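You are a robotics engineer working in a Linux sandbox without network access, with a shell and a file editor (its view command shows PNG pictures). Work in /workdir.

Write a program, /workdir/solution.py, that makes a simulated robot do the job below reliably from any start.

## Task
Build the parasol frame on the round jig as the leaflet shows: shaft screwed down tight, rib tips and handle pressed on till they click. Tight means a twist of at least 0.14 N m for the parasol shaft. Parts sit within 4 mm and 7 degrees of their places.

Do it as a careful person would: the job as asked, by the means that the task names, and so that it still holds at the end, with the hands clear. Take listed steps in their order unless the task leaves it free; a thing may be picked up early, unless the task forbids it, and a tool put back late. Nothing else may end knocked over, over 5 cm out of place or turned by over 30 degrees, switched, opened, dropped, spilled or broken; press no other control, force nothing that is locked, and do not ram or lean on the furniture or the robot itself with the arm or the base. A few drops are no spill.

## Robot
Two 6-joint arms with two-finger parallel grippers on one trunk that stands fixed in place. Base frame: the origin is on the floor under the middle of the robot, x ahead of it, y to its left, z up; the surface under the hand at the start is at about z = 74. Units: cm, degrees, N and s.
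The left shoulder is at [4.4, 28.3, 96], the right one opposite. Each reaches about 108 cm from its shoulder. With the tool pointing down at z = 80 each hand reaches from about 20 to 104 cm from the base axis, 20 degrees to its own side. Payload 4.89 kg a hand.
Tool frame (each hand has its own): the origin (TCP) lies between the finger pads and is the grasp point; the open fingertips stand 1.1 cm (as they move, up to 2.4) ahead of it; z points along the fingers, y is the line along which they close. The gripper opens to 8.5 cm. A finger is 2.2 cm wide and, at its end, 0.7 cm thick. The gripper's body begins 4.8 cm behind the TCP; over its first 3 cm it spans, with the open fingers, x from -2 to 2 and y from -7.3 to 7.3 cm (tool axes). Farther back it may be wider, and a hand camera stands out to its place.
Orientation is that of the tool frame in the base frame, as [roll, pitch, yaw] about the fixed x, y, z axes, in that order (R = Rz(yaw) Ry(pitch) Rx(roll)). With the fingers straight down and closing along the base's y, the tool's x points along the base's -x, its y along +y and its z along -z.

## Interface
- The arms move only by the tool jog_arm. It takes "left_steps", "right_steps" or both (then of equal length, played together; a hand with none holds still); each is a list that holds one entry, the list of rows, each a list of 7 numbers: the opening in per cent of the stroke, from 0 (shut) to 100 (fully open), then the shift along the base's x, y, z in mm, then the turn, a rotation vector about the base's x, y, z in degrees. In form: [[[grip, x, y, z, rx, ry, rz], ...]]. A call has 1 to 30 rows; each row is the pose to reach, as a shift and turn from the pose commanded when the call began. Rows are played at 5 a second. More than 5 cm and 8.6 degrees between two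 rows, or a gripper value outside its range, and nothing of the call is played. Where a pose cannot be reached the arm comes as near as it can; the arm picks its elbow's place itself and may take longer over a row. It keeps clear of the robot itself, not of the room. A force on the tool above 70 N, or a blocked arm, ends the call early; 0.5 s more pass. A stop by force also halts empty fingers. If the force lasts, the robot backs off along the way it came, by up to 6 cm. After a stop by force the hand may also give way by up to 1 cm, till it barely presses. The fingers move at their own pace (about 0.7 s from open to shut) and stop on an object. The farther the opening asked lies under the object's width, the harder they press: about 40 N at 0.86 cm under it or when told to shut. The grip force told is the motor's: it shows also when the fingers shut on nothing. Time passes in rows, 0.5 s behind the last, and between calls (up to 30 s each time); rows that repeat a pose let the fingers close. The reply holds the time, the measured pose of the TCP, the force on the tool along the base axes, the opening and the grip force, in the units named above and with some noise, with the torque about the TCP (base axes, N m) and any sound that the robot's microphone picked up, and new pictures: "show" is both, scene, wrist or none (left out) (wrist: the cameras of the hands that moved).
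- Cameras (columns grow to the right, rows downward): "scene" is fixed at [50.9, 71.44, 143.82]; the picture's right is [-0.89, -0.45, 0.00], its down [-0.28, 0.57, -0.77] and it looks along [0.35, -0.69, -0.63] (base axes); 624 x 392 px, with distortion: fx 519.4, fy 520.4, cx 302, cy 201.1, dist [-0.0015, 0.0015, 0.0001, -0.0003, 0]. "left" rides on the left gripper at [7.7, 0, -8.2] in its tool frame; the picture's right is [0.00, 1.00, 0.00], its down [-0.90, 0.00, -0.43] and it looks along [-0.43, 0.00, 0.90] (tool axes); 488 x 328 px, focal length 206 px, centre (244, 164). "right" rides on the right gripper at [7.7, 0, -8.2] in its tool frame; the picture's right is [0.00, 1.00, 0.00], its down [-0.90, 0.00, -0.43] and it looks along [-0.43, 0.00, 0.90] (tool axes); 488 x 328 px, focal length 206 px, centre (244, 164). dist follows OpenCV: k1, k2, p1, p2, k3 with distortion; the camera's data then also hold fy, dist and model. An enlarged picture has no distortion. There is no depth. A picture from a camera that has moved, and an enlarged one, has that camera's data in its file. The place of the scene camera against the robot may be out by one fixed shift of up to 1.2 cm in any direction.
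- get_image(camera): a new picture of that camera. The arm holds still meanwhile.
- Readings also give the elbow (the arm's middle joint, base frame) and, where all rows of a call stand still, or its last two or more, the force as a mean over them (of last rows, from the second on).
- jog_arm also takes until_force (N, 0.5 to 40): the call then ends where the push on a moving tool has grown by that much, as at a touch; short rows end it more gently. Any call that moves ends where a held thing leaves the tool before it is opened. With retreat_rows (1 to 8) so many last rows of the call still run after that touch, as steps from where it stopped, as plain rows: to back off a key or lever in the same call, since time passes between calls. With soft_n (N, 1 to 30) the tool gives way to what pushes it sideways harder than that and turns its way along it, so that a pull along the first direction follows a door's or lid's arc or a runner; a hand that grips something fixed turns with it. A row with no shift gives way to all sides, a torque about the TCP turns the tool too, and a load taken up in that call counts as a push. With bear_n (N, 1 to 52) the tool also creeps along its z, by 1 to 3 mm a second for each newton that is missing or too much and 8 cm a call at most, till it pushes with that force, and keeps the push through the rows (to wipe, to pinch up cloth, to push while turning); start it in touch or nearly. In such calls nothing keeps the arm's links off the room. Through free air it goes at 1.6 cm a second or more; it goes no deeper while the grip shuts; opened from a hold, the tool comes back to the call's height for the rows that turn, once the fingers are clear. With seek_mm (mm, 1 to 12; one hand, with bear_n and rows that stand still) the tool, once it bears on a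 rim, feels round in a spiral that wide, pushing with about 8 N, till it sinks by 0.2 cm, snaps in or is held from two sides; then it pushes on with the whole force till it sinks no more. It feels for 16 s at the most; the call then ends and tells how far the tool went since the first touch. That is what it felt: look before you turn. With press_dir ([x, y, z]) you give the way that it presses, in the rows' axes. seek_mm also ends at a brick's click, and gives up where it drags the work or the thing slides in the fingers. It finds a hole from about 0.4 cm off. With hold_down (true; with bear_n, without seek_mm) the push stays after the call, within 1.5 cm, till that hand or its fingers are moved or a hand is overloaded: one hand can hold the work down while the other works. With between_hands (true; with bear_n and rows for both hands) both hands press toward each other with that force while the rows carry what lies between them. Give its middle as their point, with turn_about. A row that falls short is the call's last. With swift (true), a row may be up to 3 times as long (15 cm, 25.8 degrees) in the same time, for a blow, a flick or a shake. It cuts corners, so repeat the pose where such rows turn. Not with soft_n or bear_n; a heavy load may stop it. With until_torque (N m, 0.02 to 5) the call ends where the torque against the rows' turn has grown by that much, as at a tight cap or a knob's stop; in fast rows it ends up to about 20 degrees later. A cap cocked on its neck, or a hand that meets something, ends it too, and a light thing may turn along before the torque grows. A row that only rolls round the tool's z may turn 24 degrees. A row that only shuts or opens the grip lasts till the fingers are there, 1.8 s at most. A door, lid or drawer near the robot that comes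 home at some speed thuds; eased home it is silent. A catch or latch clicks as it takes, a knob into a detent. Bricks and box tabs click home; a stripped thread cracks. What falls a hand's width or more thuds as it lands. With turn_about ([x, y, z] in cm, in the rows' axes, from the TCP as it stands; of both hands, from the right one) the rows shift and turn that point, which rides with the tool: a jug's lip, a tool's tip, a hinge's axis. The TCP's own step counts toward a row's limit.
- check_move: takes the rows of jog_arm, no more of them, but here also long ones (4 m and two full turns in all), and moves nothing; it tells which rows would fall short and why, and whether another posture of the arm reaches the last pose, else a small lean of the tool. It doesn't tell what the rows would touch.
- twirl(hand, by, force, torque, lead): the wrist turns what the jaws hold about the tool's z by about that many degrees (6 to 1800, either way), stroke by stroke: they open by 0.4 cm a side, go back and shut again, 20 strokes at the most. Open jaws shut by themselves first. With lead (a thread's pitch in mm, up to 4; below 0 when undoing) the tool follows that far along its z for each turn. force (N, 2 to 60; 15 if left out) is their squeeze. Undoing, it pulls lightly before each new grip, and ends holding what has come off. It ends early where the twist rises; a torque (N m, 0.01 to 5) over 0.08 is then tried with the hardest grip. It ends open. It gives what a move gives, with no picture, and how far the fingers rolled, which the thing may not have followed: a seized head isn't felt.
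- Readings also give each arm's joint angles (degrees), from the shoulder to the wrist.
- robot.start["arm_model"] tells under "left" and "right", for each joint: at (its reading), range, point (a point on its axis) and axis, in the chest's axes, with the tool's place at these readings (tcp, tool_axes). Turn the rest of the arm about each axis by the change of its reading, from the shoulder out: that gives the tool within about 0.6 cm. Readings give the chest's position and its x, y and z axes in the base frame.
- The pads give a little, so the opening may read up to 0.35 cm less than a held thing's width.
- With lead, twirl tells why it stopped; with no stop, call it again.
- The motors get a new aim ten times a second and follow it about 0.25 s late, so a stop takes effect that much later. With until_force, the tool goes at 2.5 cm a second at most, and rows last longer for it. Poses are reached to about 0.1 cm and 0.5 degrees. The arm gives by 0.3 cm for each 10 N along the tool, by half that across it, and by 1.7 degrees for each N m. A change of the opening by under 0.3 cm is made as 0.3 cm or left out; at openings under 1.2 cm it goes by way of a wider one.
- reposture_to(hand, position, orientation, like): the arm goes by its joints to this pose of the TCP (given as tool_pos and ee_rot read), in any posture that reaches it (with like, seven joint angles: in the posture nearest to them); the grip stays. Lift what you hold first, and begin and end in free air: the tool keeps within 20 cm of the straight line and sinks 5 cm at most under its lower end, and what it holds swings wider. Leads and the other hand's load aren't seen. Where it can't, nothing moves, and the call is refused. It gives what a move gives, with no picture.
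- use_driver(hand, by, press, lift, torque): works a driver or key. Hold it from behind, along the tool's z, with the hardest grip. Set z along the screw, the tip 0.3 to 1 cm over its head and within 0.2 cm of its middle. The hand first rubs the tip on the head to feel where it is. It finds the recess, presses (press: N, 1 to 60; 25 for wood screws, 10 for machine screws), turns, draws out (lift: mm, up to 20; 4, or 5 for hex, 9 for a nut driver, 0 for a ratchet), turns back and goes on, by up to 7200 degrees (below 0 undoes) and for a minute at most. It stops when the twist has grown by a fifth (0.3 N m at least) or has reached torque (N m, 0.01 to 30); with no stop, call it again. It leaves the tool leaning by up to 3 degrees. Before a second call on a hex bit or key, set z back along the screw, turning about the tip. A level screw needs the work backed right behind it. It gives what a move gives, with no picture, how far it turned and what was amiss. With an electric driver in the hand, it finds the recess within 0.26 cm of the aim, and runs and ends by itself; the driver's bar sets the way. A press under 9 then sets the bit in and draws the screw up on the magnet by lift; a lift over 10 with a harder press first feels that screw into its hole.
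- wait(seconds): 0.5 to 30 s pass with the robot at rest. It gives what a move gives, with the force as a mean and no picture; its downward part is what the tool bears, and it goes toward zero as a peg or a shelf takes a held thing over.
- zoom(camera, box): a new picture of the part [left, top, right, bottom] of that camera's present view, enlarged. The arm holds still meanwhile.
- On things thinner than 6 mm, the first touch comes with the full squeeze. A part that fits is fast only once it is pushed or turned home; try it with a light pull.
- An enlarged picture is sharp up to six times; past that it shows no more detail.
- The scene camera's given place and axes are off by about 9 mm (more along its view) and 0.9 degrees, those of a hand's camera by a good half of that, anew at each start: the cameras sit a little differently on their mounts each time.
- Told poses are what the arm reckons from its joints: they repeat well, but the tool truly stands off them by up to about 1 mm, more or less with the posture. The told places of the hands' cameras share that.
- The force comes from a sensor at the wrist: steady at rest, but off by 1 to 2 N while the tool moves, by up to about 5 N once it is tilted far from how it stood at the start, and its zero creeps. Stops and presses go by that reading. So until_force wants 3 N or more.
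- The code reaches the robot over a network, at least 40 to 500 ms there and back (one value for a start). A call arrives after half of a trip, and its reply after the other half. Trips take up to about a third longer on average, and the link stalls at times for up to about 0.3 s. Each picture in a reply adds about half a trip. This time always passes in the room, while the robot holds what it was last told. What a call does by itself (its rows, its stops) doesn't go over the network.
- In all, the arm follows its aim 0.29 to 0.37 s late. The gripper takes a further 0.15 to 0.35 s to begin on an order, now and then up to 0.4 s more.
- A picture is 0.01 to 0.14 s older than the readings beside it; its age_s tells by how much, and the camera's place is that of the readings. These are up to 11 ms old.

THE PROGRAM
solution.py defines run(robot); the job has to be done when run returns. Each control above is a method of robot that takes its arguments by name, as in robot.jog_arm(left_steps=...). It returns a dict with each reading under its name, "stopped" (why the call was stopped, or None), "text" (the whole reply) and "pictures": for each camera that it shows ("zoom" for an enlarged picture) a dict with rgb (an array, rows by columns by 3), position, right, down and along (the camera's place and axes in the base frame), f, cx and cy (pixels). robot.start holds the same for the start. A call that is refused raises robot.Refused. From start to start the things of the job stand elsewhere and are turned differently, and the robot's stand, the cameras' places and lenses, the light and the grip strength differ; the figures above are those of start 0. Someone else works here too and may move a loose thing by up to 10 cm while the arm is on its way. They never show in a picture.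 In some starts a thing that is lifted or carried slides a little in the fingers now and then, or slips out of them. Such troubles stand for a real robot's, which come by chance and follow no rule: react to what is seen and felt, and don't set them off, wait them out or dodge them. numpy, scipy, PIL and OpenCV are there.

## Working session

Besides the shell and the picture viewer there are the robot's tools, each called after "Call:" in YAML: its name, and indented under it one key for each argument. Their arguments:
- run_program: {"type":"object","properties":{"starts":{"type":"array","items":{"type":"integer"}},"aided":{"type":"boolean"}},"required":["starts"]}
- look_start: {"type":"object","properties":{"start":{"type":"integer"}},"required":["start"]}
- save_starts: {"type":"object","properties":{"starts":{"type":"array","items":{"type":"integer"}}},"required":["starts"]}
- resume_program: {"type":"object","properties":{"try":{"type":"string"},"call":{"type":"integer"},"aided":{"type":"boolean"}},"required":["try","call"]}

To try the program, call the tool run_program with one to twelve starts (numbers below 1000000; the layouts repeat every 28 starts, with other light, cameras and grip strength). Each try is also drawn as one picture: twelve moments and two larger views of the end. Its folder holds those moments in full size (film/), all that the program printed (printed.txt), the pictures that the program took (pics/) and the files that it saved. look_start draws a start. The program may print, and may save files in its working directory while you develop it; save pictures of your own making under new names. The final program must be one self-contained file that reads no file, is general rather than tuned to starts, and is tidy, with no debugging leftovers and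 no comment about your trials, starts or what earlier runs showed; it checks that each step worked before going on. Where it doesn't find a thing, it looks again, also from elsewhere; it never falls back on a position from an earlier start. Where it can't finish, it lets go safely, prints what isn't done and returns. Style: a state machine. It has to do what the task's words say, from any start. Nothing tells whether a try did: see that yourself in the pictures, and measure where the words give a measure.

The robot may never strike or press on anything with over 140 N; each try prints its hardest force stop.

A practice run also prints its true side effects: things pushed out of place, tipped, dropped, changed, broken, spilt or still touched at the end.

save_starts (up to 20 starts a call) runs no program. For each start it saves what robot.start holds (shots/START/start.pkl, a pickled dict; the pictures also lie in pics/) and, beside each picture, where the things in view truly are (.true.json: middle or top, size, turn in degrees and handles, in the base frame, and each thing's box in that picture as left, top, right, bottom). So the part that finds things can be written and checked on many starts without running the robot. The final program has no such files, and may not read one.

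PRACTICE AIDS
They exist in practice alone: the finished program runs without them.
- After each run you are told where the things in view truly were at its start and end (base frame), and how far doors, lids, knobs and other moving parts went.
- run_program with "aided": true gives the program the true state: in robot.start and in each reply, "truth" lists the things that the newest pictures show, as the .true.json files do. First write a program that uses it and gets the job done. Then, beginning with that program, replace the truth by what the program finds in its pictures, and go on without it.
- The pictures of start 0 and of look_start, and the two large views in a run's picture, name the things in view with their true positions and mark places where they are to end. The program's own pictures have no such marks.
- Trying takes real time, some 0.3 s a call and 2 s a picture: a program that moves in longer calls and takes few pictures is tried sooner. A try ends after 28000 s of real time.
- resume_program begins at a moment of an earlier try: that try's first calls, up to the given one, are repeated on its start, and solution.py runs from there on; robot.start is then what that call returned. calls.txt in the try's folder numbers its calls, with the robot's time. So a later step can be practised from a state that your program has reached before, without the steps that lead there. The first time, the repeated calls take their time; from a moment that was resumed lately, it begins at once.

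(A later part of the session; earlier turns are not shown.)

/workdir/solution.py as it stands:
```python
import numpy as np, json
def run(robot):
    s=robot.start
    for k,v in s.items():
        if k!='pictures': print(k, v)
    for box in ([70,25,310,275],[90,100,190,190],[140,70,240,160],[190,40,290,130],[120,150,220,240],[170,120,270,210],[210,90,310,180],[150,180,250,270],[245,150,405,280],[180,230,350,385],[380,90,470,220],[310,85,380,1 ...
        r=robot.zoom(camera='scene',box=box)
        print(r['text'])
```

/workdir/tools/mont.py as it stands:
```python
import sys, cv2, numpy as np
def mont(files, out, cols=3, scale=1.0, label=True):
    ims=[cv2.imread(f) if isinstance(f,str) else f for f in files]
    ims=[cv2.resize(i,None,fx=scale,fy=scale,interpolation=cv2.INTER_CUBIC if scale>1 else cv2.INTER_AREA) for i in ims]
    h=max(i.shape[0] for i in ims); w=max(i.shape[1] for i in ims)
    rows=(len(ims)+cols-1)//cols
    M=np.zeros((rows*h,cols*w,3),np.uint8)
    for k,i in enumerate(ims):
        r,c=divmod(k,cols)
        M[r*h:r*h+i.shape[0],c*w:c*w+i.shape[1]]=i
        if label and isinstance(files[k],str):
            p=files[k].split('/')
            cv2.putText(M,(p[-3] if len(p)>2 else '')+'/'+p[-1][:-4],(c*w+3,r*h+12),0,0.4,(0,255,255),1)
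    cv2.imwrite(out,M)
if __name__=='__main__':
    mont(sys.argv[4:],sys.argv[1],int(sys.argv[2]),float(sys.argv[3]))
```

View /workdir/tmp/m.png

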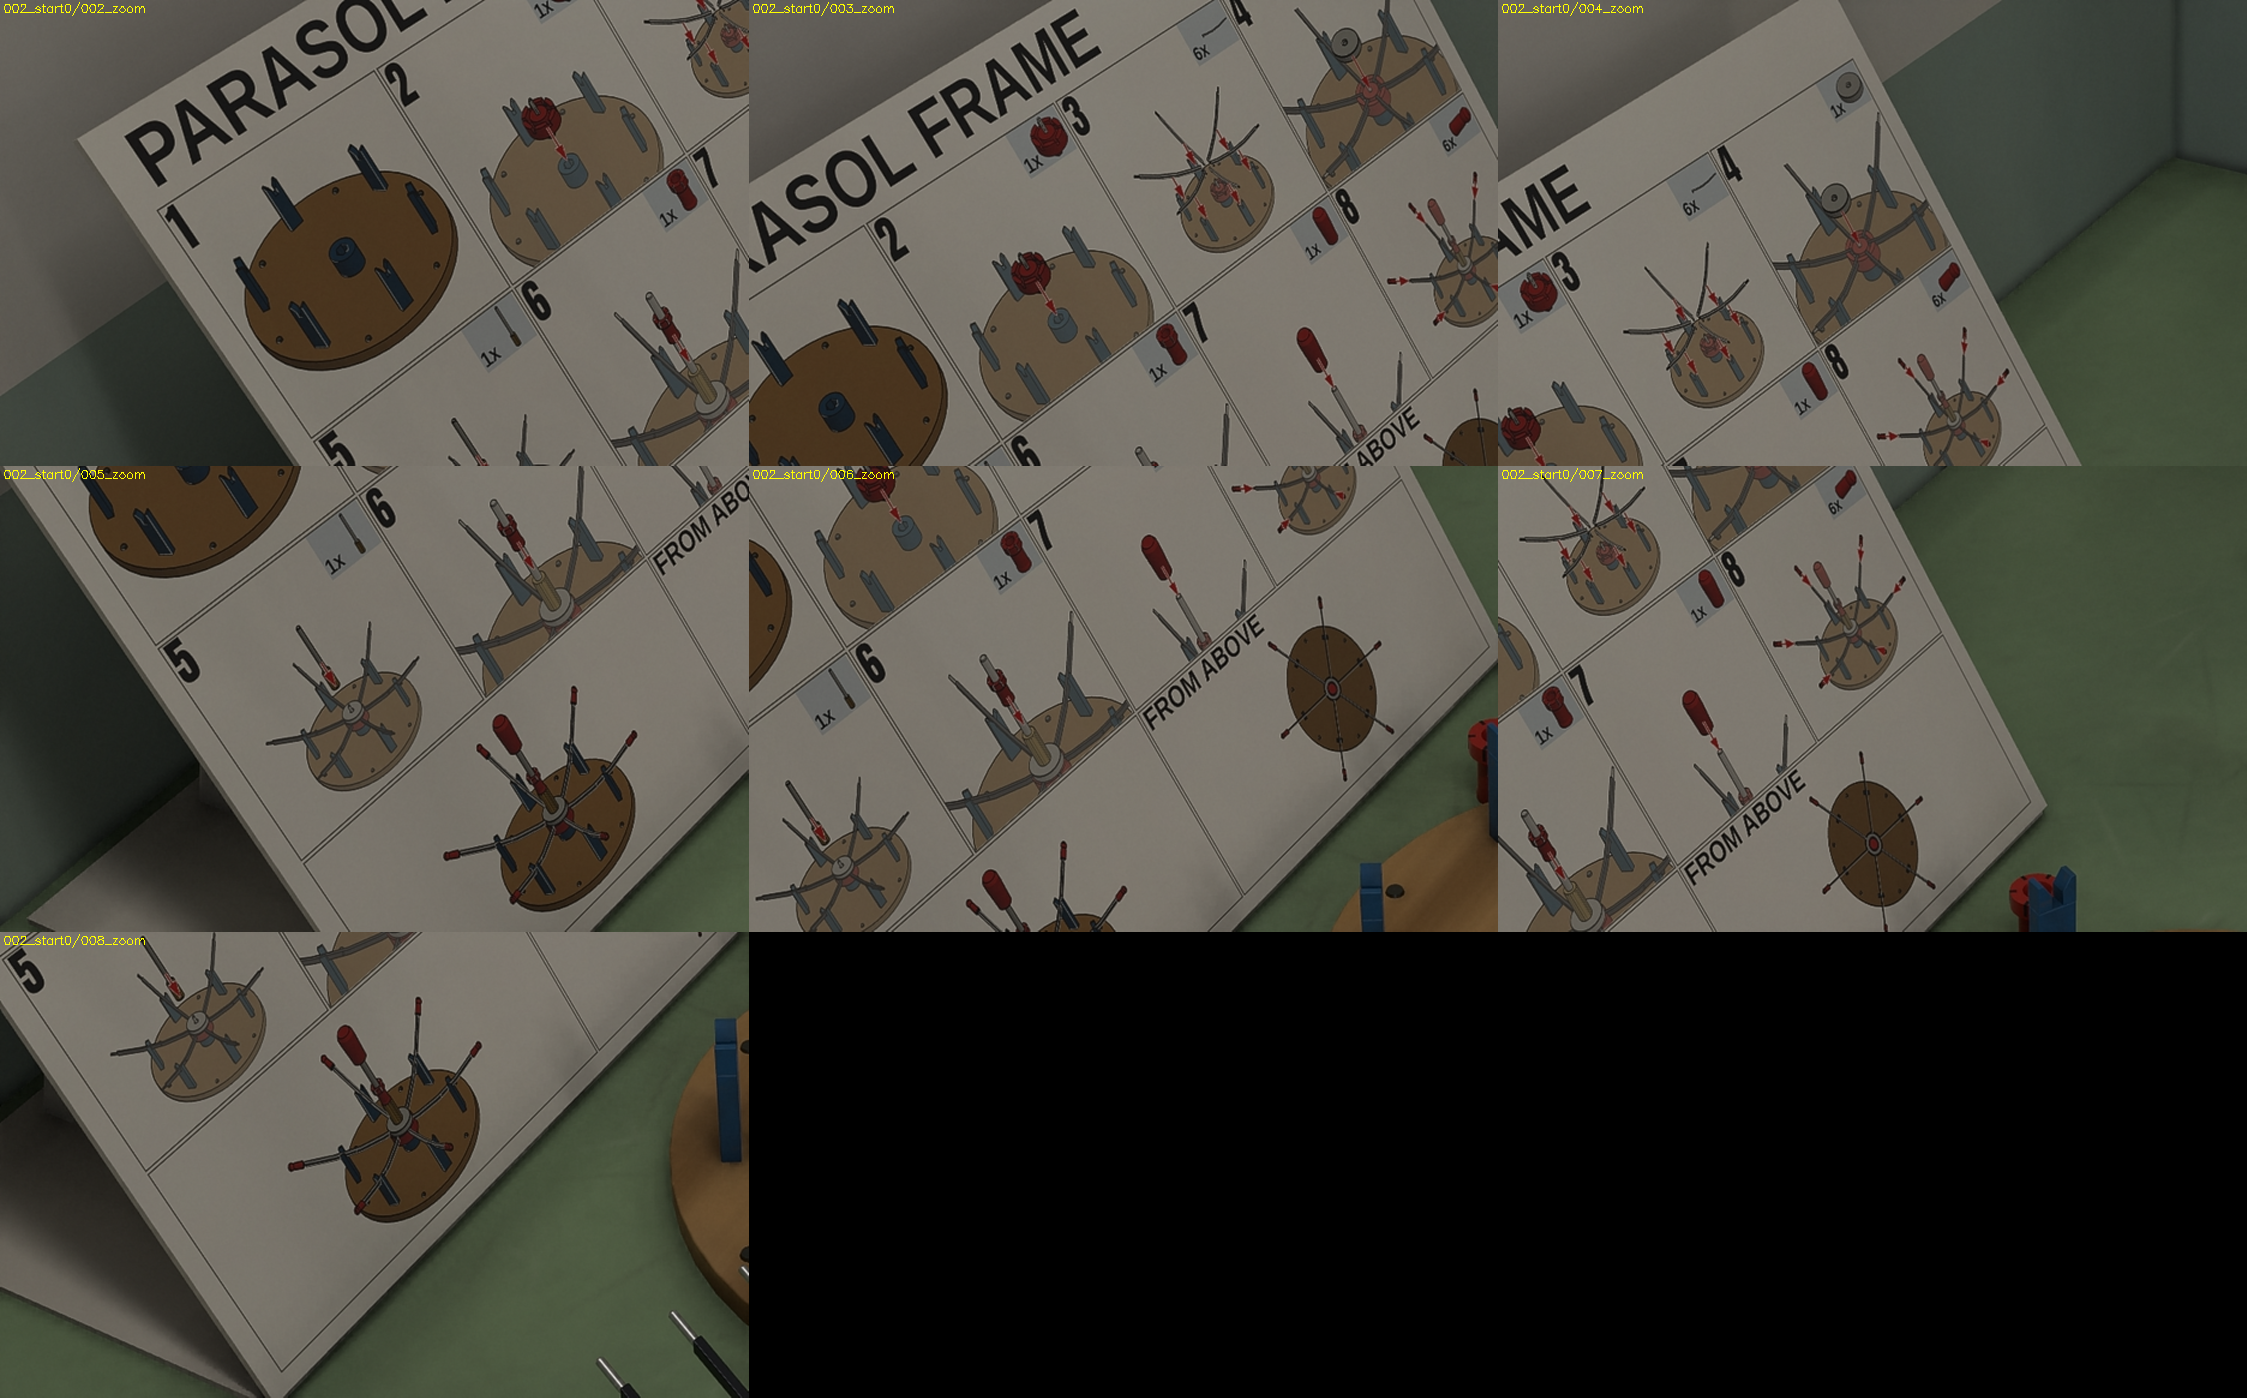

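View /workdir/tmp/m2.png

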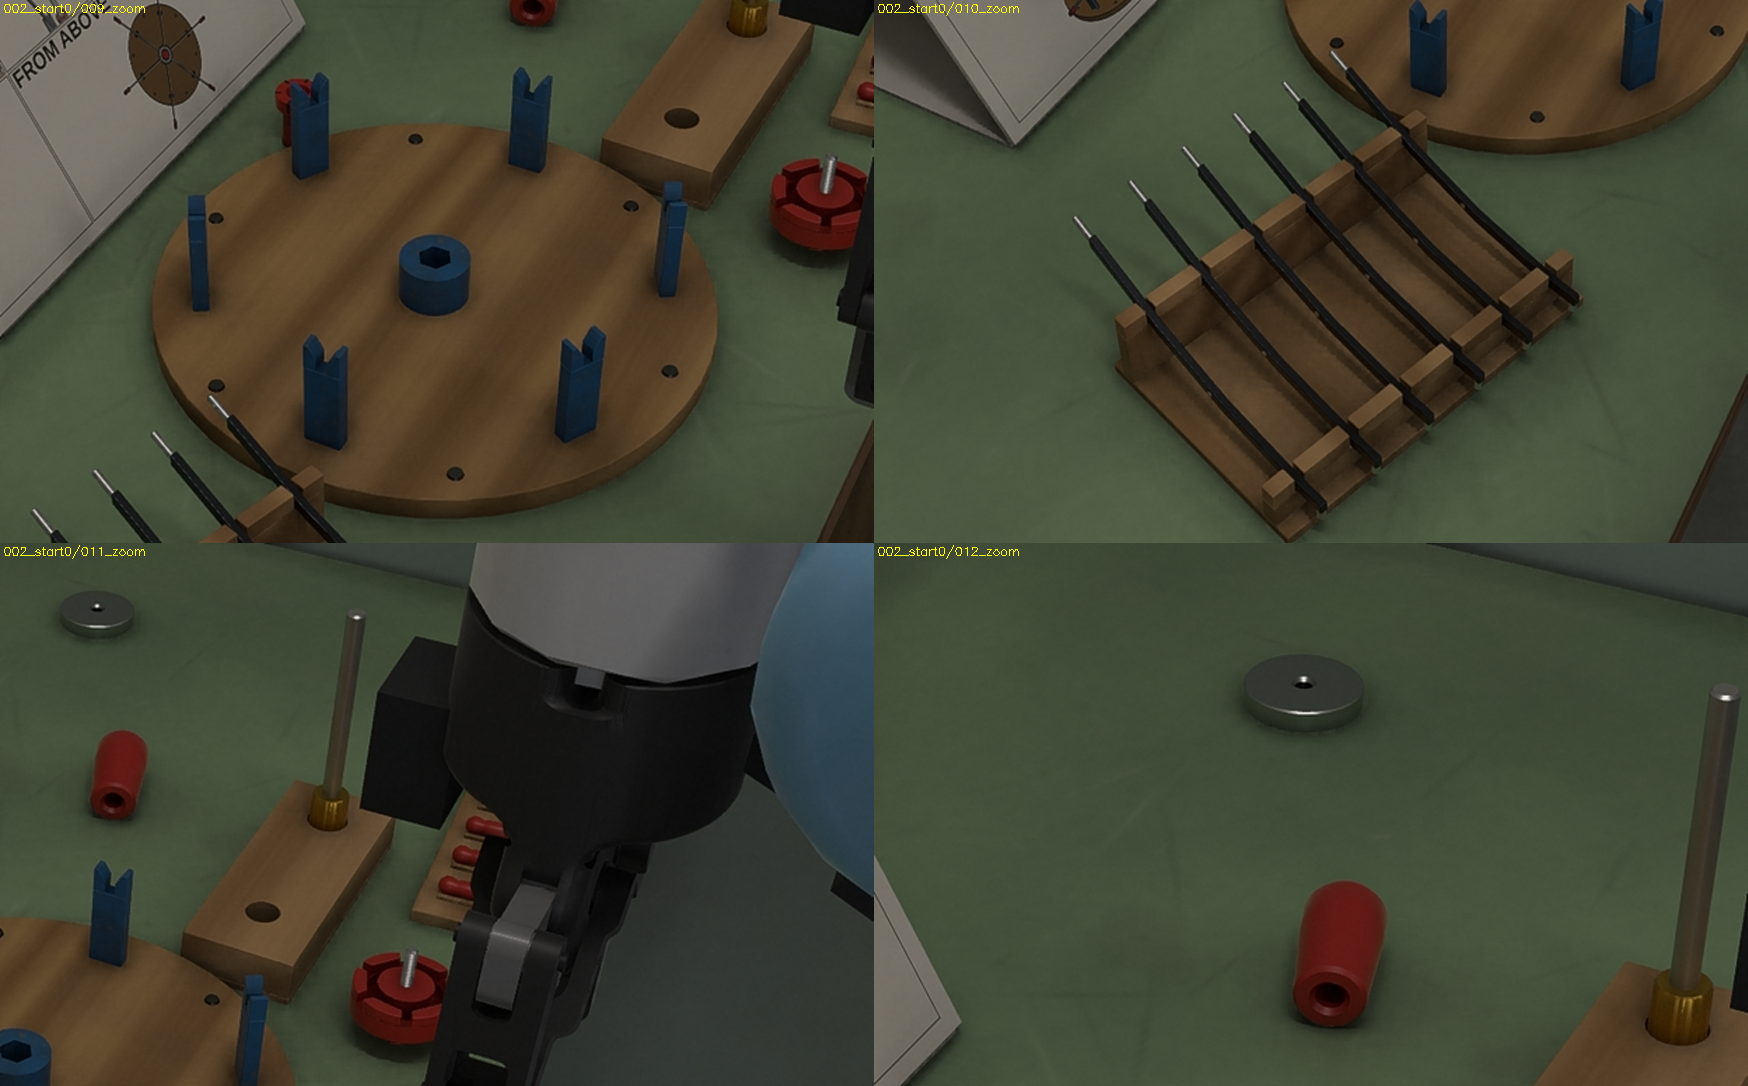

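```bash
cd /workdir; python3 tools/mont.py tmp/m.png 3 1.0 shots/{1,2,3,4,5,6,7,8,9,10,11,12}/pics/000_scene.png; python3 -c "
import json,pickle
for s in range(14):
    d=json.load(open('shots/%d/pics/000_scene.true.json'%s))['things']
    p=pickle.load(open('shots/%d/start.pkl'%s,'rb'))
    print('---',s,p['left_tool_pos'],p['right_tool_pos'],p['chest position'],p['pictures']['scene']['position'])
    seen={}
    for t in d:
        seen.setdefault(t['name'],[]).append(t)
    for n,l in seen.items():
        t=l[0]
        print('  ',n,len(l),t['centre'],l[-1]['centre'] if len(l)>1 else '',t['size'],t['yaw'],t['tilt'],t['foot_top_z'])
"
```

```text
--- 0 [56.77, 22.71, 103.22] [59.79, -36.09, 101.63] [-0.01, -0.01, 96.01] [ 50.9   71.44 143.82]
   red crown 1 [67.4, -12.4, 76.8]  [5.2, 5.2, 5.6] -132.0 0 [74.0, 79.6]
   parasol rib 6 [82.2, 34.0, 78.2] [77.2, 19.3, 78.2] [3.1, 0.4, 17.6] -19.0 68 [73.5, 82.9]
   keeper disc 1 [97.6, -43.8, 74.4]  [4.8, 4.8, 0.9] -157.0 0 [74.0, 74.9]
   red runner 1 [94.3, -7.9, 75.6]  [2.4, 2.4, 3.2] 33.0 0 [74.0, 77.2]
   red rib tip 6 [67.8, -24.3, 75.2] [68.6, -39.8, 75.2] [1.0, 0.9, 2.6] -87.0 90 [74.8, 75.7]
   parasol shaft 1 [75.8, -25.2, 81.9]  [2.0, 2.0, 15.0] -91.0 0 [74.4, 89.4]
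--- 1 [53.91, 15.28, 107.59] [57.81, -35.83, 102.0] [0.0, -0.01, 96.02] [ 53.61  59.56 163.  ]
   red crown 1 [77.2, -28.9, 76.8]  [5.2, 5.2, 5.6] 161.0 0 [74.0, 79.6]
   parasol rib 6 [86.8, 40.6, 78.2] [86.8, 25.1, 78.2] [3.1, 0.4, 17.6] 0.0 68 [73.5, 82.9]
   keeper disc 1 [66.3, -52.6, 74.4]  [4.8, 4.8, 0.9] -8.0 0 [74.0, 74.9]
   red runner 1 [84.2, -18.7, 75.6]  [2.4, 2.4, 3.2] 24.0 0 [74.0, 77.2]
   red rib tip 6 [68.2, -30.5, 75.2] [66.0, -45.8, 75.2] [1.0, 0.9, 2.6] -98.0 90 [74.8, 75.7]
   parasol shaft 1 [93.2, -41.5, 81.9]  [2.0, 2.0, 15.0] -78.0 0 [74.4, 89.4]
--- 2 [55.82, 5.3, 106.82] [60.13, -50.47, 103.78] [0.01, -0.01, 96.01] [ 56.51  66.4  143.22]
   red crown 1 [71.6, -26.0, 76.8]  [5.2, 5.2, 5.6] 68.0 0 [74.0, 79.6]
   parasol rib 6 [79.3, 31.9, 78.2] [85.4, 17.7, 78.2] [3.1, 0.4, 17.6] 23.0 68 [73.5, 82.9]
   keeper disc 1 [90.2, -28.2, 74.4]  [4.8, 4.8, 0.9] 21.0 0 [74.0, 74.9]
   red runner 1 [86.2, -55.5, 75.6]  [2.4, 2.4, 3.2] -154.0 0 [74.0, 77.2]
   red rib tip 6 [72.8, -37.6, 75.2] [77.1, -52.4, 75.2] [1.0, 0.9, 2.6] -74.0 90 [74.8, 75.7]
   parasol shaft 1 [96.6, -46.4, 81.9]  [2.0, 2.0, 15.0] -109.0 0 [74.4, 89.4]
--- 3 [54.69, 12.23, 100.7] [69.78, -36.04, 103.83] [-0.01, 0.01, 96.0] [ 39.74  11.89 181.5 ]
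   red crown 1 [95.3, -43.9, 76.8]  [5.2, 5.2, 5.6] 74.0 0 [74.0, 79.6]
   parasol rib 6 [83.5, 43.5, 78.2] [83.8, 28.0, 78.2] [3.1, 0.4, 17.6] 1.0 68 [73.5, 82.9]
   keeper disc 1 [77.3, -21.7, 74.4]  [4.8, 4.8, 0.9] -76.0 0 [74.0, 74.9]
   red runner 1 [89.9, -13.8, 75.6]  [2.4, 2.4, 3.2] 58.0 0 [74.0, 77.2]
   red rib tip 6 [69.1, -25.2, 75.2] [68.5, -40.7, 75.2] [1.0, 0.9, 2.6] -92.0 90 [74.8, 75.7]
   parasol shaft 1 [82.4, -39.7, 81.9]  [2.0, 2.0, 15.0] -69.0 0 [74.4, 89.4]
--- 4 [41.56, 56.91, 115.2] [55.2, -32.19, 105.49] [0.02, 0.0, 96.0] [ 39.73  81.11 162.67]
   red crown 1 [77.0, -16.3, 76.8]  [5.2, 5.2, 5.6] -26.0 0 [74.0, 79.6]
   parasol rib 6 [93.2, 30.0, 78.2] [85.8, 16.3, 78.2] [3.1, 0.4, 17.6] -29.0 68 [73.5, 82.9]
   keeper disc 1 [96.1, -53.1, 74.4]  [4.8, 4.8, 0.9] -15.0 0 [74.0, 74.9]
   red runner 1 [74.1, -51.9, 75.6]  [2.4, 2.4, 3.2] 167.0 0 [74.0, 77.2]
   red rib tip 6 [81.4, -26.6, 75.2] [83.6, -41.9, 75.2] [1.0, 0.9, 2.6] -82.0 90 [74.8, 75.7]
   parasol shaft 1 [101.4, -40.5, 81.9]  [2.0, 2.0, 15.0] -93.0 0 [74.4, 89.4]
--- 5 [55.91, 4.45, 102.19] [44.81, -43.64, 100.94] [-0.01, 0.0, 95.99] [ 34.76  64.19 107.6 ]
   red crown 1 [72.1, -56.0, 76.8]  [5.2, 5.2, 5.6] -95.0 0 [74.0, 79.6]
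   parasol rib 6 [71.5, 26.3, 78.2] [74.1, 11.0, 78.2] [3.1, 0.4, 17.6] 9.0 68 [73.5, 82.9]
   keeper disc 1 [85.3, -30.5, 74.4]  [4.8, 4.8, 0.9] -158.0 0 [74.0, 74.9]
   red runner 1 [91.7, -22.6, 75.6]  [2.4, 2.4, 3.2] -44.0 0 [74.0, 77.2]
   red rib tip 6 [70.3, -31.0, 75.2] [71.1, -46.5, 75.2] [1.0, 0.9, 2.6] -87.0 90 [74.8, 75.7]
   parasol shaft 1 [86.1, -51.3, 81.9]  [2.0, 2.0, 15.0] -62.0 0 [74.4, 89.4]
--- 6 [55.39, 8.6, 102.5] [53.78, -45.92, 108.17] [0.0, 0.0, 96.01] [ 23.27  53.99 191.34]
   red crown 1 [92.9, -26.0, 76.8]  [5.2, 5.2, 5.6] -13.0 0 [74.0, 79.6]
   parasol rib 6 [74.5, 29.9, 78.2] [78.8, 15.0, 78.2] [3.1, 0.4, 17.6] 16.0 68 [73.5, 82.9]
   keeper disc 1 [94.9, -53.0, 74.4]  [4.8, 4.8, 0.9] 68.0 0 [74.0, 74.9]
   red runner 1 [81.8, -26.5, 75.6]  [2.4, 2.4, 3.2] -66.0 0 [74.0, 77.2]
   red rib tip 6 [70.8, -36.7, 75.2] [73.2, -52.0, 75.2] [1.0, 0.9, 2.6] -81.0 90 [74.8, 75.7]
   parasol shaft 1 [101.8, -43.9, 81.9]  [2.0, 2.0, 15.0] -67.0 0 [74.4, 89.4]
--- 7 [55.15, 10.14, 102.45] [62.21, -31.85, 106.46] [-0.0, 0.01, 96.01] [ 59.29  69.97 143.54]
   red crown 1 [94.5, -41.6, 76.8]  [5.2, 5.2, 5.6] -54.0 0 [74.0, 79.6]
   parasol rib 6 [84.1, 36.9, 78.2] [88.4, 22.0, 78.2] [3.1, 0.4, 17.6] 16.0 68 [73.5, 82.9]
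   keeper disc 1 [75.7, -14.8, 74.4]  [4.8, 4.8, 0.9] 126.0 0 [74.0, 74.9]
   red runner 1 [70.6, 2.4, 75.6]  [2.4, 2.4, 3.2] 41.0 0 [74.0, 77.2]
   red rib tip 6 [72.2, -26.1, 75.2] [73.1, -41.6, 75.2] [1.0, 0.9, 2.6] -87.0 90 [74.8, 75.7]
   parasol shaft 1 [101.5, -28.4, 81.9]  [2.0, 2.0, 15.0] -127.0 0 [74.4, 89.4]
--- 8 [64.18, 21.26, 102.9] [63.85, -33.77, 109.26] [0.01, -0.01, 95.99] [ 38.7   66.27 196.85]
   red crown 1 [81.9, -21.5, 76.8]  [5.2, 5.2, 5.6] -141.0 0 [74.0, 79.6]
   parasol rib 6 [88.0, 41.5, 78.2] [83.7, 26.6, 78.2] [3.1, 0.4, 17.6] -16.0 68 [73.5, 82.9]
   keeper disc 1 [76.7, -12.3, 74.4]  [4.8, 4.8, 0.9] -13.0 0 [74.0, 74.9]
   red runner 1 [90.5, -36.6, 75.6]  [2.4, 2.4, 3.2] -123.0 0 [74.0, 77.2]
   red rib tip 6 [73.0, -28.6, 75.2] [72.2, -44.1, 75.2] [1.0, 0.9, 2.6] -93.0 90 [74.8, 75.7]
   parasol shaft 1 [93.3, -26.5, 81.9]  [2.0, 2.0, 15.0] -83.0 0 [74.4, 89.4]
--- 9 [61.95, 18.63, 108.66] [65.01, -40.06, 110.16] [-0.0, 0.01, 95.99] [ 21.22  62.86 141.65]
   red crown 1 [83.7, -45.5, 76.8]  [5.2, 5.2, 5.6] 4.0 0 [74.0, 79.6]
   parasol rib 6 [97.4, 42.2, 78.2] [91.7, 27.8, 78.2] [3.1, 0.4, 17.6] -22.0 68 [73.5, 82.9]
   keeper disc 1 [94.7, -16.6, 74.4]  [4.8, 4.8, 0.9] -92.0 0 [74.0, 74.9]
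   red runner 1 [74.3, -11.9, 75.6]  [2.4, 2.4, 3.2] 90.0 0 [74.0, 77.2]
   red rib tip 6 [76.1, -26.1, 75.2] [74.0, -41.5, 75.2] [1.0, 0.9, 2.6] -98.0 90 [74.8, 75.7]
   parasol shaft 1 [86.0, -32.1, 81.9]  [2.0, 2.0, 15.0] -97.0 0 [74.4, 89.4]
--- 10 [55.47, 7.9, 108.32] [51.34, -36.7, 109.99] [0.01, -0.01, 96.01] [ 37.38  31.96 173.89]
   red crown 1 [71.7, -57.8, 76.8]  [5.2, 5.2, 5.6] 110.0 0 [74.0, 79.6]
   parasol rib 6 [81.7, 33.5, 78.2] [88.0, 19.4, 78.2] [3.1, 0.4, 17.6] 24.0 68 [73.5, 82.9]
   keeper disc 1 [74.6, -47.9, 74.4]  [4.8, 4.8, 0.9] -108.0 0 [74.0, 74.9]
   red runner 1 [101.9, -48.6, 75.6]  [2.4, 2.4, 3.2] 91.0 0 [74.0, 77.2]
   red rib tip 6 [85.5, -40.4, 75.2] [85.2, -55.9, 75.2] [1.0, 0.9, 2.6] -91.0 90 [74.8, 75.7]
   parasol shaft 1 [106.4, -35.5, 81.9]  [2.0, 2.0, 15.0] -60.0 0 [74.4, 89.4]
--- 11 [55.76, 5.76, 101.92] [62.39, -45.94, 100.55] [0.01, -0.01, 95.99] [ 42.84  27.78 170.4 ]
   red crown 1 [91.4, -31.1, 76.8]  [5.2, 5.2, 5.6] 86.0 0 [74.0, 79.6]
   parasol rib 6 [83.1, 31.1, 78.2] [81.8, 15.6, 78.2] [3.1, 0.4, 17.6] -5.0 68 [73.5, 82.9]
   keeper disc 1 [94.4, -60.4, 74.4]  [4.8, 4.8, 0.9] -85.0 0 [74.0, 74.9]
   red runner 1 [88.3, -37.7, 75.6]  [2.4, 2.4, 3.2] -101.0 0 [74.0, 77.2]
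   red rib tip 6 [79.8, -36.7, 75.2] [72.2, -50.2, 75.2] [1.0, 0.9, 2.6] -119.0 90 [74.8, 75.7]
   parasol shaft 1 [105.5, -49.9, 81.9]  [2.0, 2.0, 15.0] -80.0 0 [74.4, 89.4]
--- 12 [55.43, 8.21, 109.77] [54.56, -30.86, 101.12] [-0.01, -0.01, 96.01] [ 32.12  62.51 151.32]
   red crown 1 [68.1, -21.7, 76.8]  [5.2, 5.2, 5.6] -10.0 0 [74.0, 79.6]
   parasol rib 6 [95.3, 33.9, 78.2] [87.3, 20.7, 78.2] [3.1, 0.4, 17.6] -31.0 68 [73.5, 82.9]
   keeper disc 1 [80.1, -21.4, 74.4]  [4.8, 4.8, 0.9] 78.0 0 [74.0, 74.9]
   red runner 1 [82.8, -57.8, 75.6]  [2.4, 2.4, 3.2] -138.0 0 [74.0, 77.2]
   red rib tip 6 [66.6, -31.7, 75.2] [66.4, -47.1, 75.2] [1.0, 0.9, 2.6] -91.0 90 [74.8, 75.7]
   parasol shaft 1 [88.9, -37.2, 81.9]  [2.0, 2.0, 15.0] -90.0 0 [74.4, 89.4]
--- 13 [52.64, 19.16, 109.85] [52.35, -37.26, 102.74] [0.01, -0.0, 95.98] [ 61.17  50.62 158.61]
   red crown 1 [91.8, -29.9, 76.8]  [5.2, 5.2, 5.6] 100.0 0 [74.0, 79.6]
   parasol rib 6 [83.3, 33.5, 78.2] [82.3, 18.1, 78.2] [3.1, 0.4, 17.6] -4.0 68 [73.5, 82.9]
   keeper disc 1 [79.6, -25.4, 74.4]  [4.8, 4.8, 0.9] 106.0 0 [74.0, 74.9]
   red runner 1 [87.8, -22.9, 75.6]  [2.4, 2.4, 3.2] -121.0 0 [74.0, 77.2]
   red rib tip 6 [71.8, -26.9, 75.2] [71.9, -42.4, 75.2] [1.0, 0.9, 2.6] -90.0 90 [74.8, 75.7]
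   parasol shaft 1 [102.5, -26.0, 81.9]  [2.0, 2.0, 15.0] -121.0 0 [74.4, 89.4]
```

View /workdir/tmp/m.png

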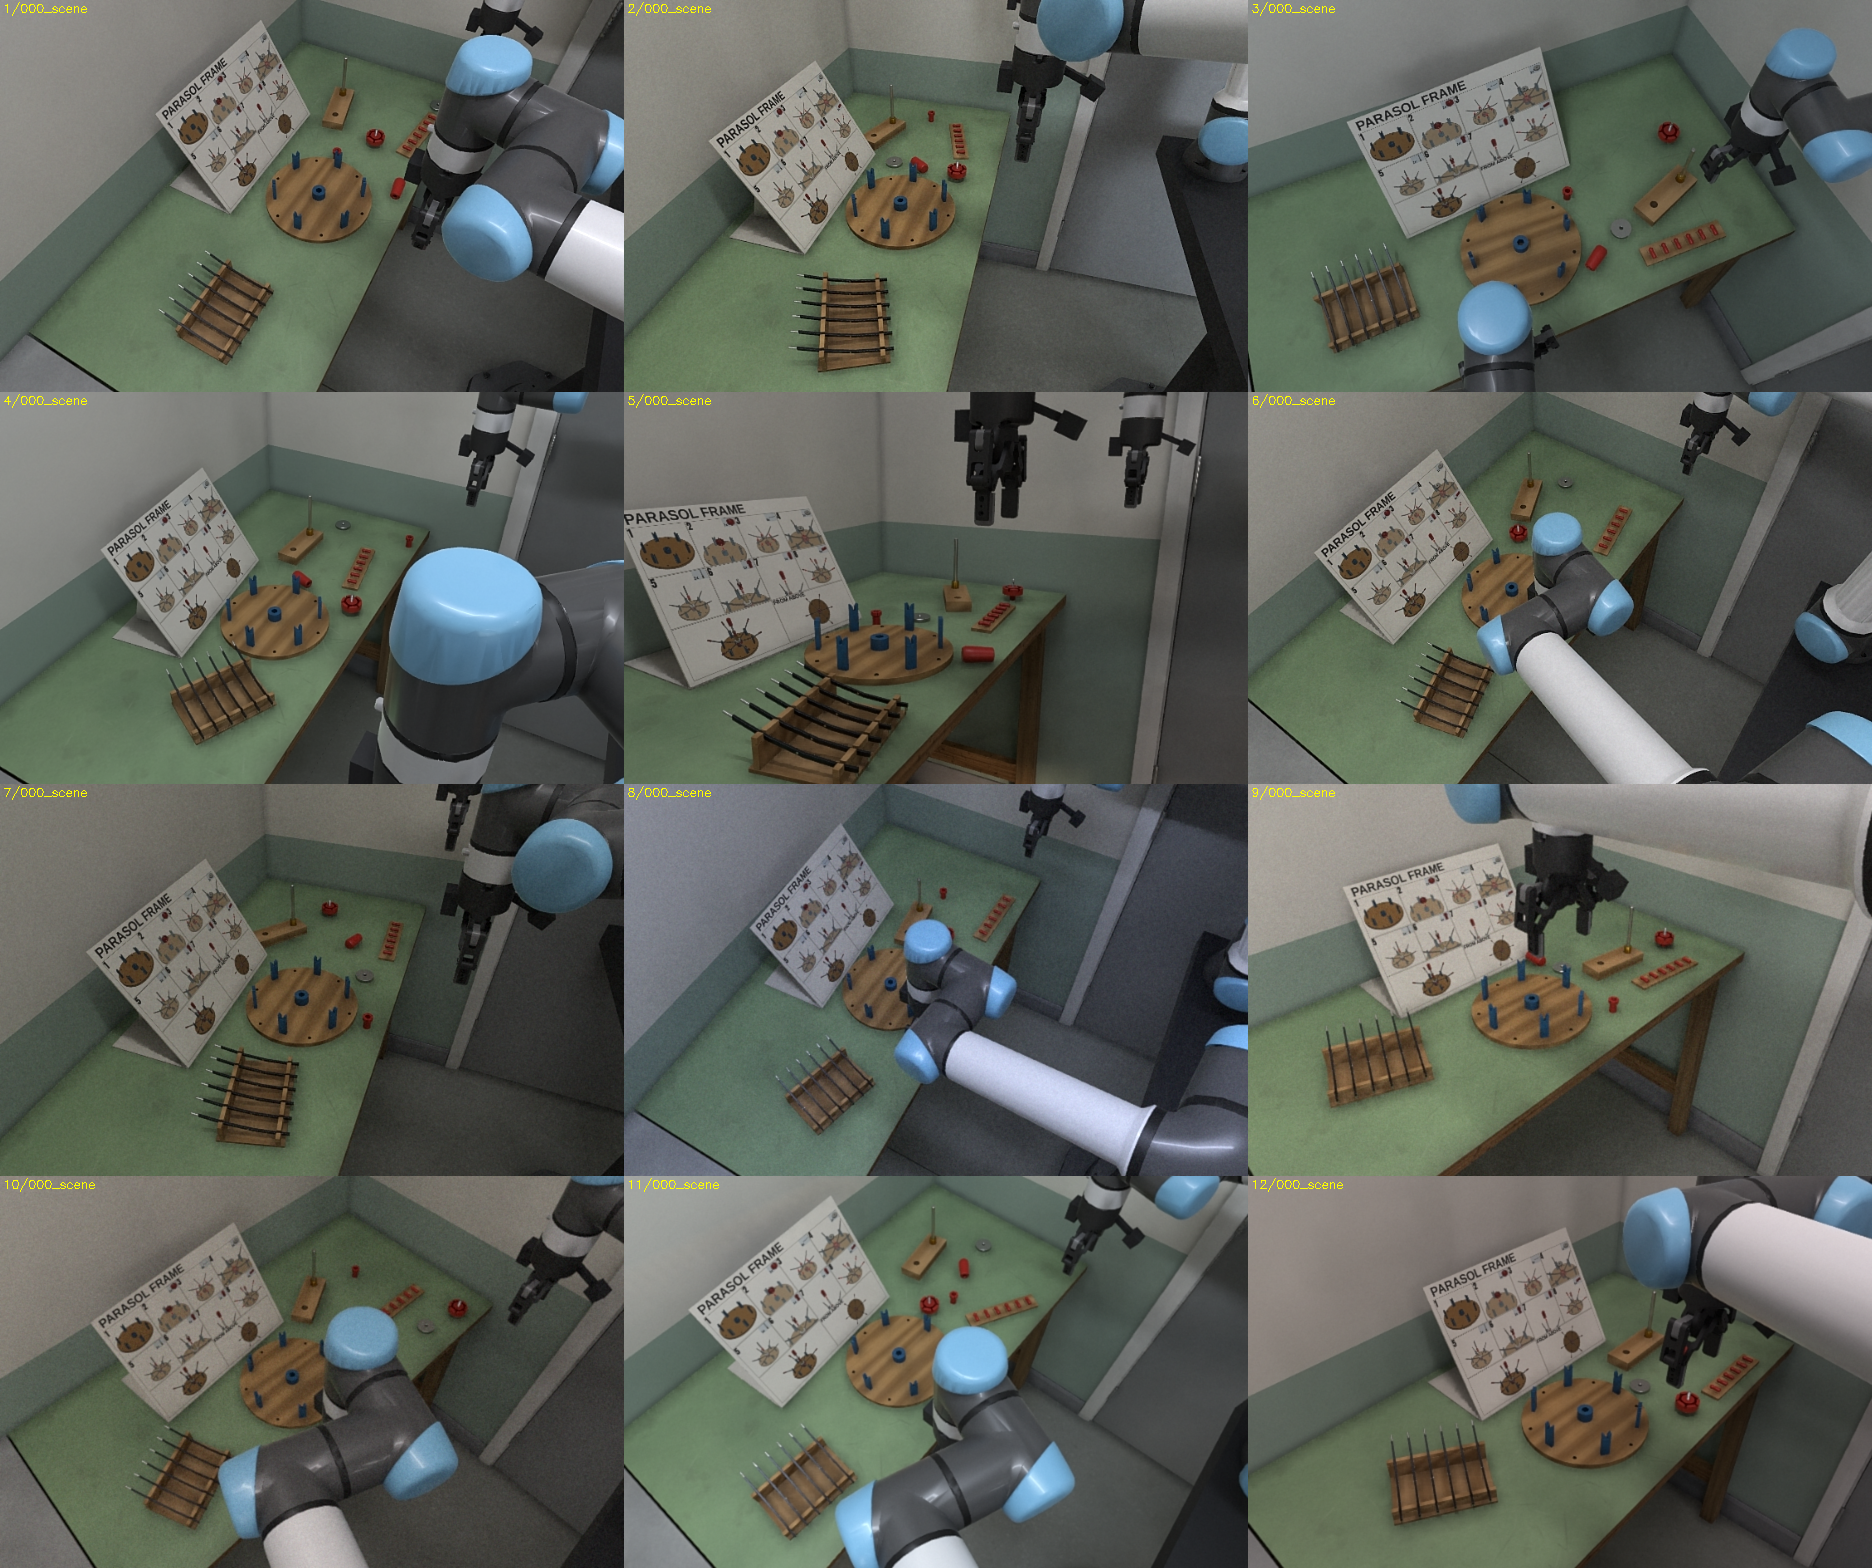

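```bash
cd /workdir; mkdir -p dev; cat > dev/base0.py <<'E'
import numpy as np, cv2, pickle, json
from scipy.spatial.transform import Rotation as Rot
def rz(a): return Rot.from_euler('z',a,degrees=True).as_matrix()
def ry(a): return Rot.from_euler('y',a,degrees=True).as_matrix()
def rx(a): return Rot.from_euler('x',a,degrees=True).as_matrix()
DOWN=np.diag([-1.,1,-1])
LOG=[]
class Arm:
    def __init__(s,robot,side):
        s.r=robot; s.side=side; s.last=robot.start; s.grip=min(100,robot.start[side+'_gripper_width']/8.5*100)
    @property
    def p(s): return np.array(s.last[s.side+'_tool_pos'],float)
    @property
    def R(s): return Rot.from_euler('xyz',s.last[s.side+'_ee_rot'],degrees=True).as_matrix()
    def jog(s,rows,**k):
        s.last=s.r.jog_arm(**{s.side+'_steps':[[[float(x) for x in r] for r in rows]]},**k); return s.last
    def go(s,p=None,R=None,grip=None,step=4.0,ang=8.0,**k):
        if grip is not None: s.grip=grip
        p=s.p if p is None else np.array(p,float); R=s.R if R is None else R
        while True:
            d=p-s.p; w=Rot.from_matrix(R@s.R.T).as_rotvec(degrees=True)
            n=max(1,int(np.ceil(max(np.linalg.norm(d)/step,np.linalg.norm(w)/ang))))
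            rows=[[s.grip,*(10*d*i/n),*(w*i/n)] for i in range(1,min(n,30)+1)]
            r=s.jog(rows,**k)
            if n<=30 or r['stopped']: break
        s.tell(); return r
    def tell(s):
        l=s.last; d=s.side
        print(d,l['t'],l[d+'_tool_pos'],l[d+'_ee_rot'],'F',l[d+'_wrist_force'],'M',l[d+'_moment'],'w',l[d+'_gripper_width'],l[d+'_grip_force'],'q',l[d+'_joint angles'],l['stopped'])
    def campose(s):
        R=s.R; return s.p+R@[7.7,0,-8.2], R@np.array([[0,1,0],[-.9024,0,-.4307],[-.4307,0,.9024]]).T
    def aim(s,target,dist,yaw,pitch,**k):
        # camera looks at target; pitch = angle of view from straight down
        R=rz(yaw)@ry(25.5-pitch)@DOWN
        al=R@[-.4307,0,.9024]
        c=np.array(target,float)-dist*al
        return s.go(c-R@[7.7,0,-8.2],R,**k)
    def pic(s):
        return s.r.get_image(camera=s.side)
    def zoom(s,target,mag):
        c,C=s.campose(); v=C.T@(np.array(target,float)-c)
        u,w=244+206*v[0]/v[2],164+206*v[1]/v[2]
        hw,hh=244/mag,164/mag
        u=np.clip(u,hw,488-hw); w=np.clip(w,hh,328-hh)
        return s.r.zoom(camera=s.side,box=[int(round(x)) for x in (u-hw,w-hh,u+hw,w+hh)])
E
cat dev/base0.py - > solution.py <<'E'
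def run(robot):
    L=Arm(robot,'left'); R=Arm(robot,'right')
    L.go([60,40,104])
    r=R.aim([67.4,-12.4,77],18,0,10); print(r['text']); print({k:v for k,v in r.items() if k not in('text','truth')})
    r=R.pic(); print(r.keys(), {k:v for k,v in r['pictures']['right'].items() if k!='rgb'}, r['text'])
    r=R.zoom([67.4,-12.4,77],4); print(r.keys(), {k:v for k,v in r['pictures']['zoom'].items() if k!='rgb'}, r['pictures']['zoom']['rgb'].shape)
    R.go(R.p+[-10,0,5])
    R.aim([67.4,-12.4,77],25,0,88); R.zoom([67.4,-12.4,76.8],5)
    R.aim([68,-30,75.2],22,0,80); R.zoom([68,-30,75.2],5)
    R.go(R.p+[0,0,22])
    R.aim([68,-32,75.2],20,0,20); R.pic(); R.zoom([68,-32,75.2],5)
    R.go(R.p+[0,0,18])
    R.aim([82,3,76],36,0,10); R.pic()
    R.aim([82,3,77],20,0,10); R.pic(); R.zoom([82,3,77],3)
    R.go(R.p+[0,0,15]); R.go([60,-36,102],DOWN)
    L.aim([79.7,26.6,78],24,-19,10); L.pic(); L.zoom([72,29,76],4); L.zoom([87,24,81],4)
    L.go(L.p+[0,15,10])
    L.aim([82.2,34,78.2],30,-109,65); L.pic(); L.zoom([82.2,34,78.2],3); L.zoom([75,36.5,76],6);L.zoom([89,31.7,81],6)
E
```

```text
(no output)
```

Call:
run_program:
  starts: [0]
  aided: true

```text
start 0: the program ran to its end; ended at 35 s after 31 calls; force stops 0; side effects: none; picture: runs/003_start0/film.png
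truly, at the start (base frame, cm): red crown middle [67.4, -12.4, 76.8], turned -132.0 degrees; parasol rib middle [82.2, 34.0, 78.2], turned -19.0 degrees; parasol rib middle [81.2, 31.0, 78.2], turned -19.0 degrees; parasol rib middle [80.2, 28.1, 78.2], turned -19.0 degrees; parasol rib middle [79.2, 25.2, 78.2], turned -19.0 degrees; parasol rib middle [78.2, 22.2, 78.2], turned -19.0 degrees; parasol rib middle [77.2, 19.3, 78.2], turned -19.0 degrees; keeper disc middle [97.6, -43.8, 74.4], turned -157.0 degrees; red runner middle [94.3, -7.9, 75.6], turned 33.0 degrees; red rib tip middle [67.8, -24.3, 75.2], turned -87.0 degrees; red rib tip middle [67.9, -27.4, 75.2], turned -87.0 degrees; red rib tip middle [68.1, -30.5, 75.2], turned -87.0 degrees; red rib tip middle [68.3, -33.6, 75.2], turned -87.0 degrees; red rib tip middle [68.4, -36.7, 75.2], turned -87.0 degrees; red rib tip middle [68.6, -39.8, 75.2], turned -87.0 degrees; parasol shaft middle [75.8, -25.2, 81.9], turned -91.0 degrees
truly, at the end (base frame, cm): red crown middle [67.4, -12.4, 76.8], turned -132.0 degrees; parasol rib middle [82.2, 34.0, 78.2], turned -19.0 degrees; parasol rib middle [81.2, 31.0, 78.2], turned -19.0 degrees; parasol rib middle [80.2, 28.1, 78.2], turned -19.0 degrees; parasol rib middle [79.2, 25.2, 78.2], turned -19.0 degrees; parasol rib middle [78.2, 22.2, 78.2], turned -19.0 degrees; parasol rib middle [77.2, 19.3, 78.2], turned -19.0 degrees; keeper disc middle [97.6, -43.8, 74.4], turned -157.0 degrees; red runner middle [94.3, -7.9, 75.6], turned 33.0 degrees; red rib tip middle [67.8, -24.3, 75.2], turned -87.0 degrees; red rib tip middle [67.9, -27.4, 75.2], turned -87.0 degrees; red rib tip middle [68.1, -30.5, 75.2], turned -87.0 degrees; red rib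 tip middle [68.3, -33.6, 75.2], turned -87.0 degrees; red rib tip middle [68.4, -36.7, 75.2], turned -87.0 degrees; red rib tip middle [68.6, -39.8, 75.2], turned -87.0 degrees; parasol shaft middle [75.8, -25.2, 81.9], turned -91.0 degrees
, 'along': array([ 0.1761, -0.0015, -0.9844]), 'f': 205.9, 'cx': 244.0, 'cy': 164.0, 'age_s': 0.028} taken
dict_keys(['stopped', 'text', '4.00 times; it has an f, cx and cy of its own', 'truth', 'pictures']) {'position': array([ 64.2 , -12.57,  94.75]), 'right': array([-0.0023,  1.    , -0.002 ]), 'down': array([0.9844, 0.0027, 0.1761]), 'along': array([ 0.1761, -0.0016, -0.9844]), 'f': 823.6, 'cx': 240.0, 'cy': 164.0, 'age_s': 0.048} (328, 488, 3)
right 7.3 [59.55, -12.38, 89.79] [180.0, -15.4, -179.9] F [0.1, -0.6, -0.4] M [0.09, 0.02, 0.01] w 8.51 0.3 q [14.8, 29.2, 0.0, 87.1, 101.4, 86.2, 14.2] None
right 10.0 [53.18, -12.47, 80.93] [179.9, 62.1, -179.9] F [-1.4, 1.4, 1.0] M [-0.1, 0.06, -0.23] w 8.51 0.2 q [28.8, 50.8, 0.0, 131.1, 240.8, 115.0, 14.4] None
right 11.9 [57.47, -30.0, 80.45] [179.7, 54.9, 179.7] F [-0.4, 1.9, -0.5] M [-0.17, -0.05, -0.28] w 8.51 0.1 q [-2.5, 47.0, 0.0, 141.4, 243.3, 87.9, -1.3] None
right 14.8 [57.57, -29.93, 102.4] [179.8, 54.9, 179.7] F [-0.6, 1.3, 0.1] M [-0.12, 0.0, -0.2] w 8.51 0.0 q [-2.4, 0.9, 0.0, 139.8, 195.7, 88.1, -1.2] None
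right 17.2 [68.05, -32.04, 85.1] [180.0, -5.5, -179.9] F [0.2, -0.9, -0.3] M [0.12, 0.04, 0.01] w 8.51 0.0 q [-3.1, 30.6, 0.0, 94.4, 119.5, 90.3, -3.1] None
right 19.2 [68.0, -32.03, 103.13] [180.0, -5.5, 180.0] F [-0.1, -0.6, -0.8] M [0.08, -0.01, 0.0] w 8.51 0.1 q [-3.1, 21.0, 0.0, 80.0, 95.6, 90.3, -3.1] None
right 21.7 [78.05, -4.55, 101.76] [-179.7, -13.1, -180.0] F [0.3, -1.2, -0.3] M [0.15, 0.03, -0.02] w 8.51 0.1 q [16.9, 66.3, 0.0, 2.0, 55.7, 86.5, 16.5] None
right 22.7 [78.6, -3.74, 99.69] [179.7, -13.3, -179.9] F [0.3, -0.8, -0.8] M [0.12, 0.05, 0.0] w 8.51 0.1 q [17.2, 68.3, 0.0, 1.2, 56.8, 85.9, 16.6] None
right 23.8 [78.44, -3.84, 100.58] [179.5, -13.0, -179.8] F [0.1, -0.9, -0.5] M [0.13, 0.03, -0.03] w 8.51 0.0 q [17.1, 66.6, 0.0, 3.5, 57.8, 85.8, 16.5] None
right 26.7 [59.98, -36.01, 101.97] [179.7, 0.1, -180.0] F [0.0, -0.1, -0.5] M [0.01, 0.01, 0.0] w 8.51 0.1 q [-8.0, 7.1, 0.0, 100.7, 107.9, 89.7, -8.1] None
left 29.0 [80.6, 26.24, 91.65] [179.8, -15.4, 161.1] F [-0.4, -0.8, 0.1] M [0.08, -0.05, -0.05] w 8.51 0.1 q [3.2, 50.9, 0.0, 46.8, 83.0, 94.3, -15.2] None
left 31.0 [80.67, 41.32, 101.65] [179.9, -15.3, 161.1] F [-0.2, -0.5, 0.3] M [0.02, -0.05, -0.04] w 8.51 0.1 q [-7.6, 46.4, 0.0, 40.7, 73.3, 96.8, -25.7] None
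left 34.4 [87.45, 49.04, 89.43] [179.6, 39.2, 70.7] F [-0.3, 0.6, 0.8] M [0.04, -0.06, 0.06] w 8.51 0.0 q [-22.7, 70.5, 0.0, 15.6, 57.7, 61.7, -139.1] None
```

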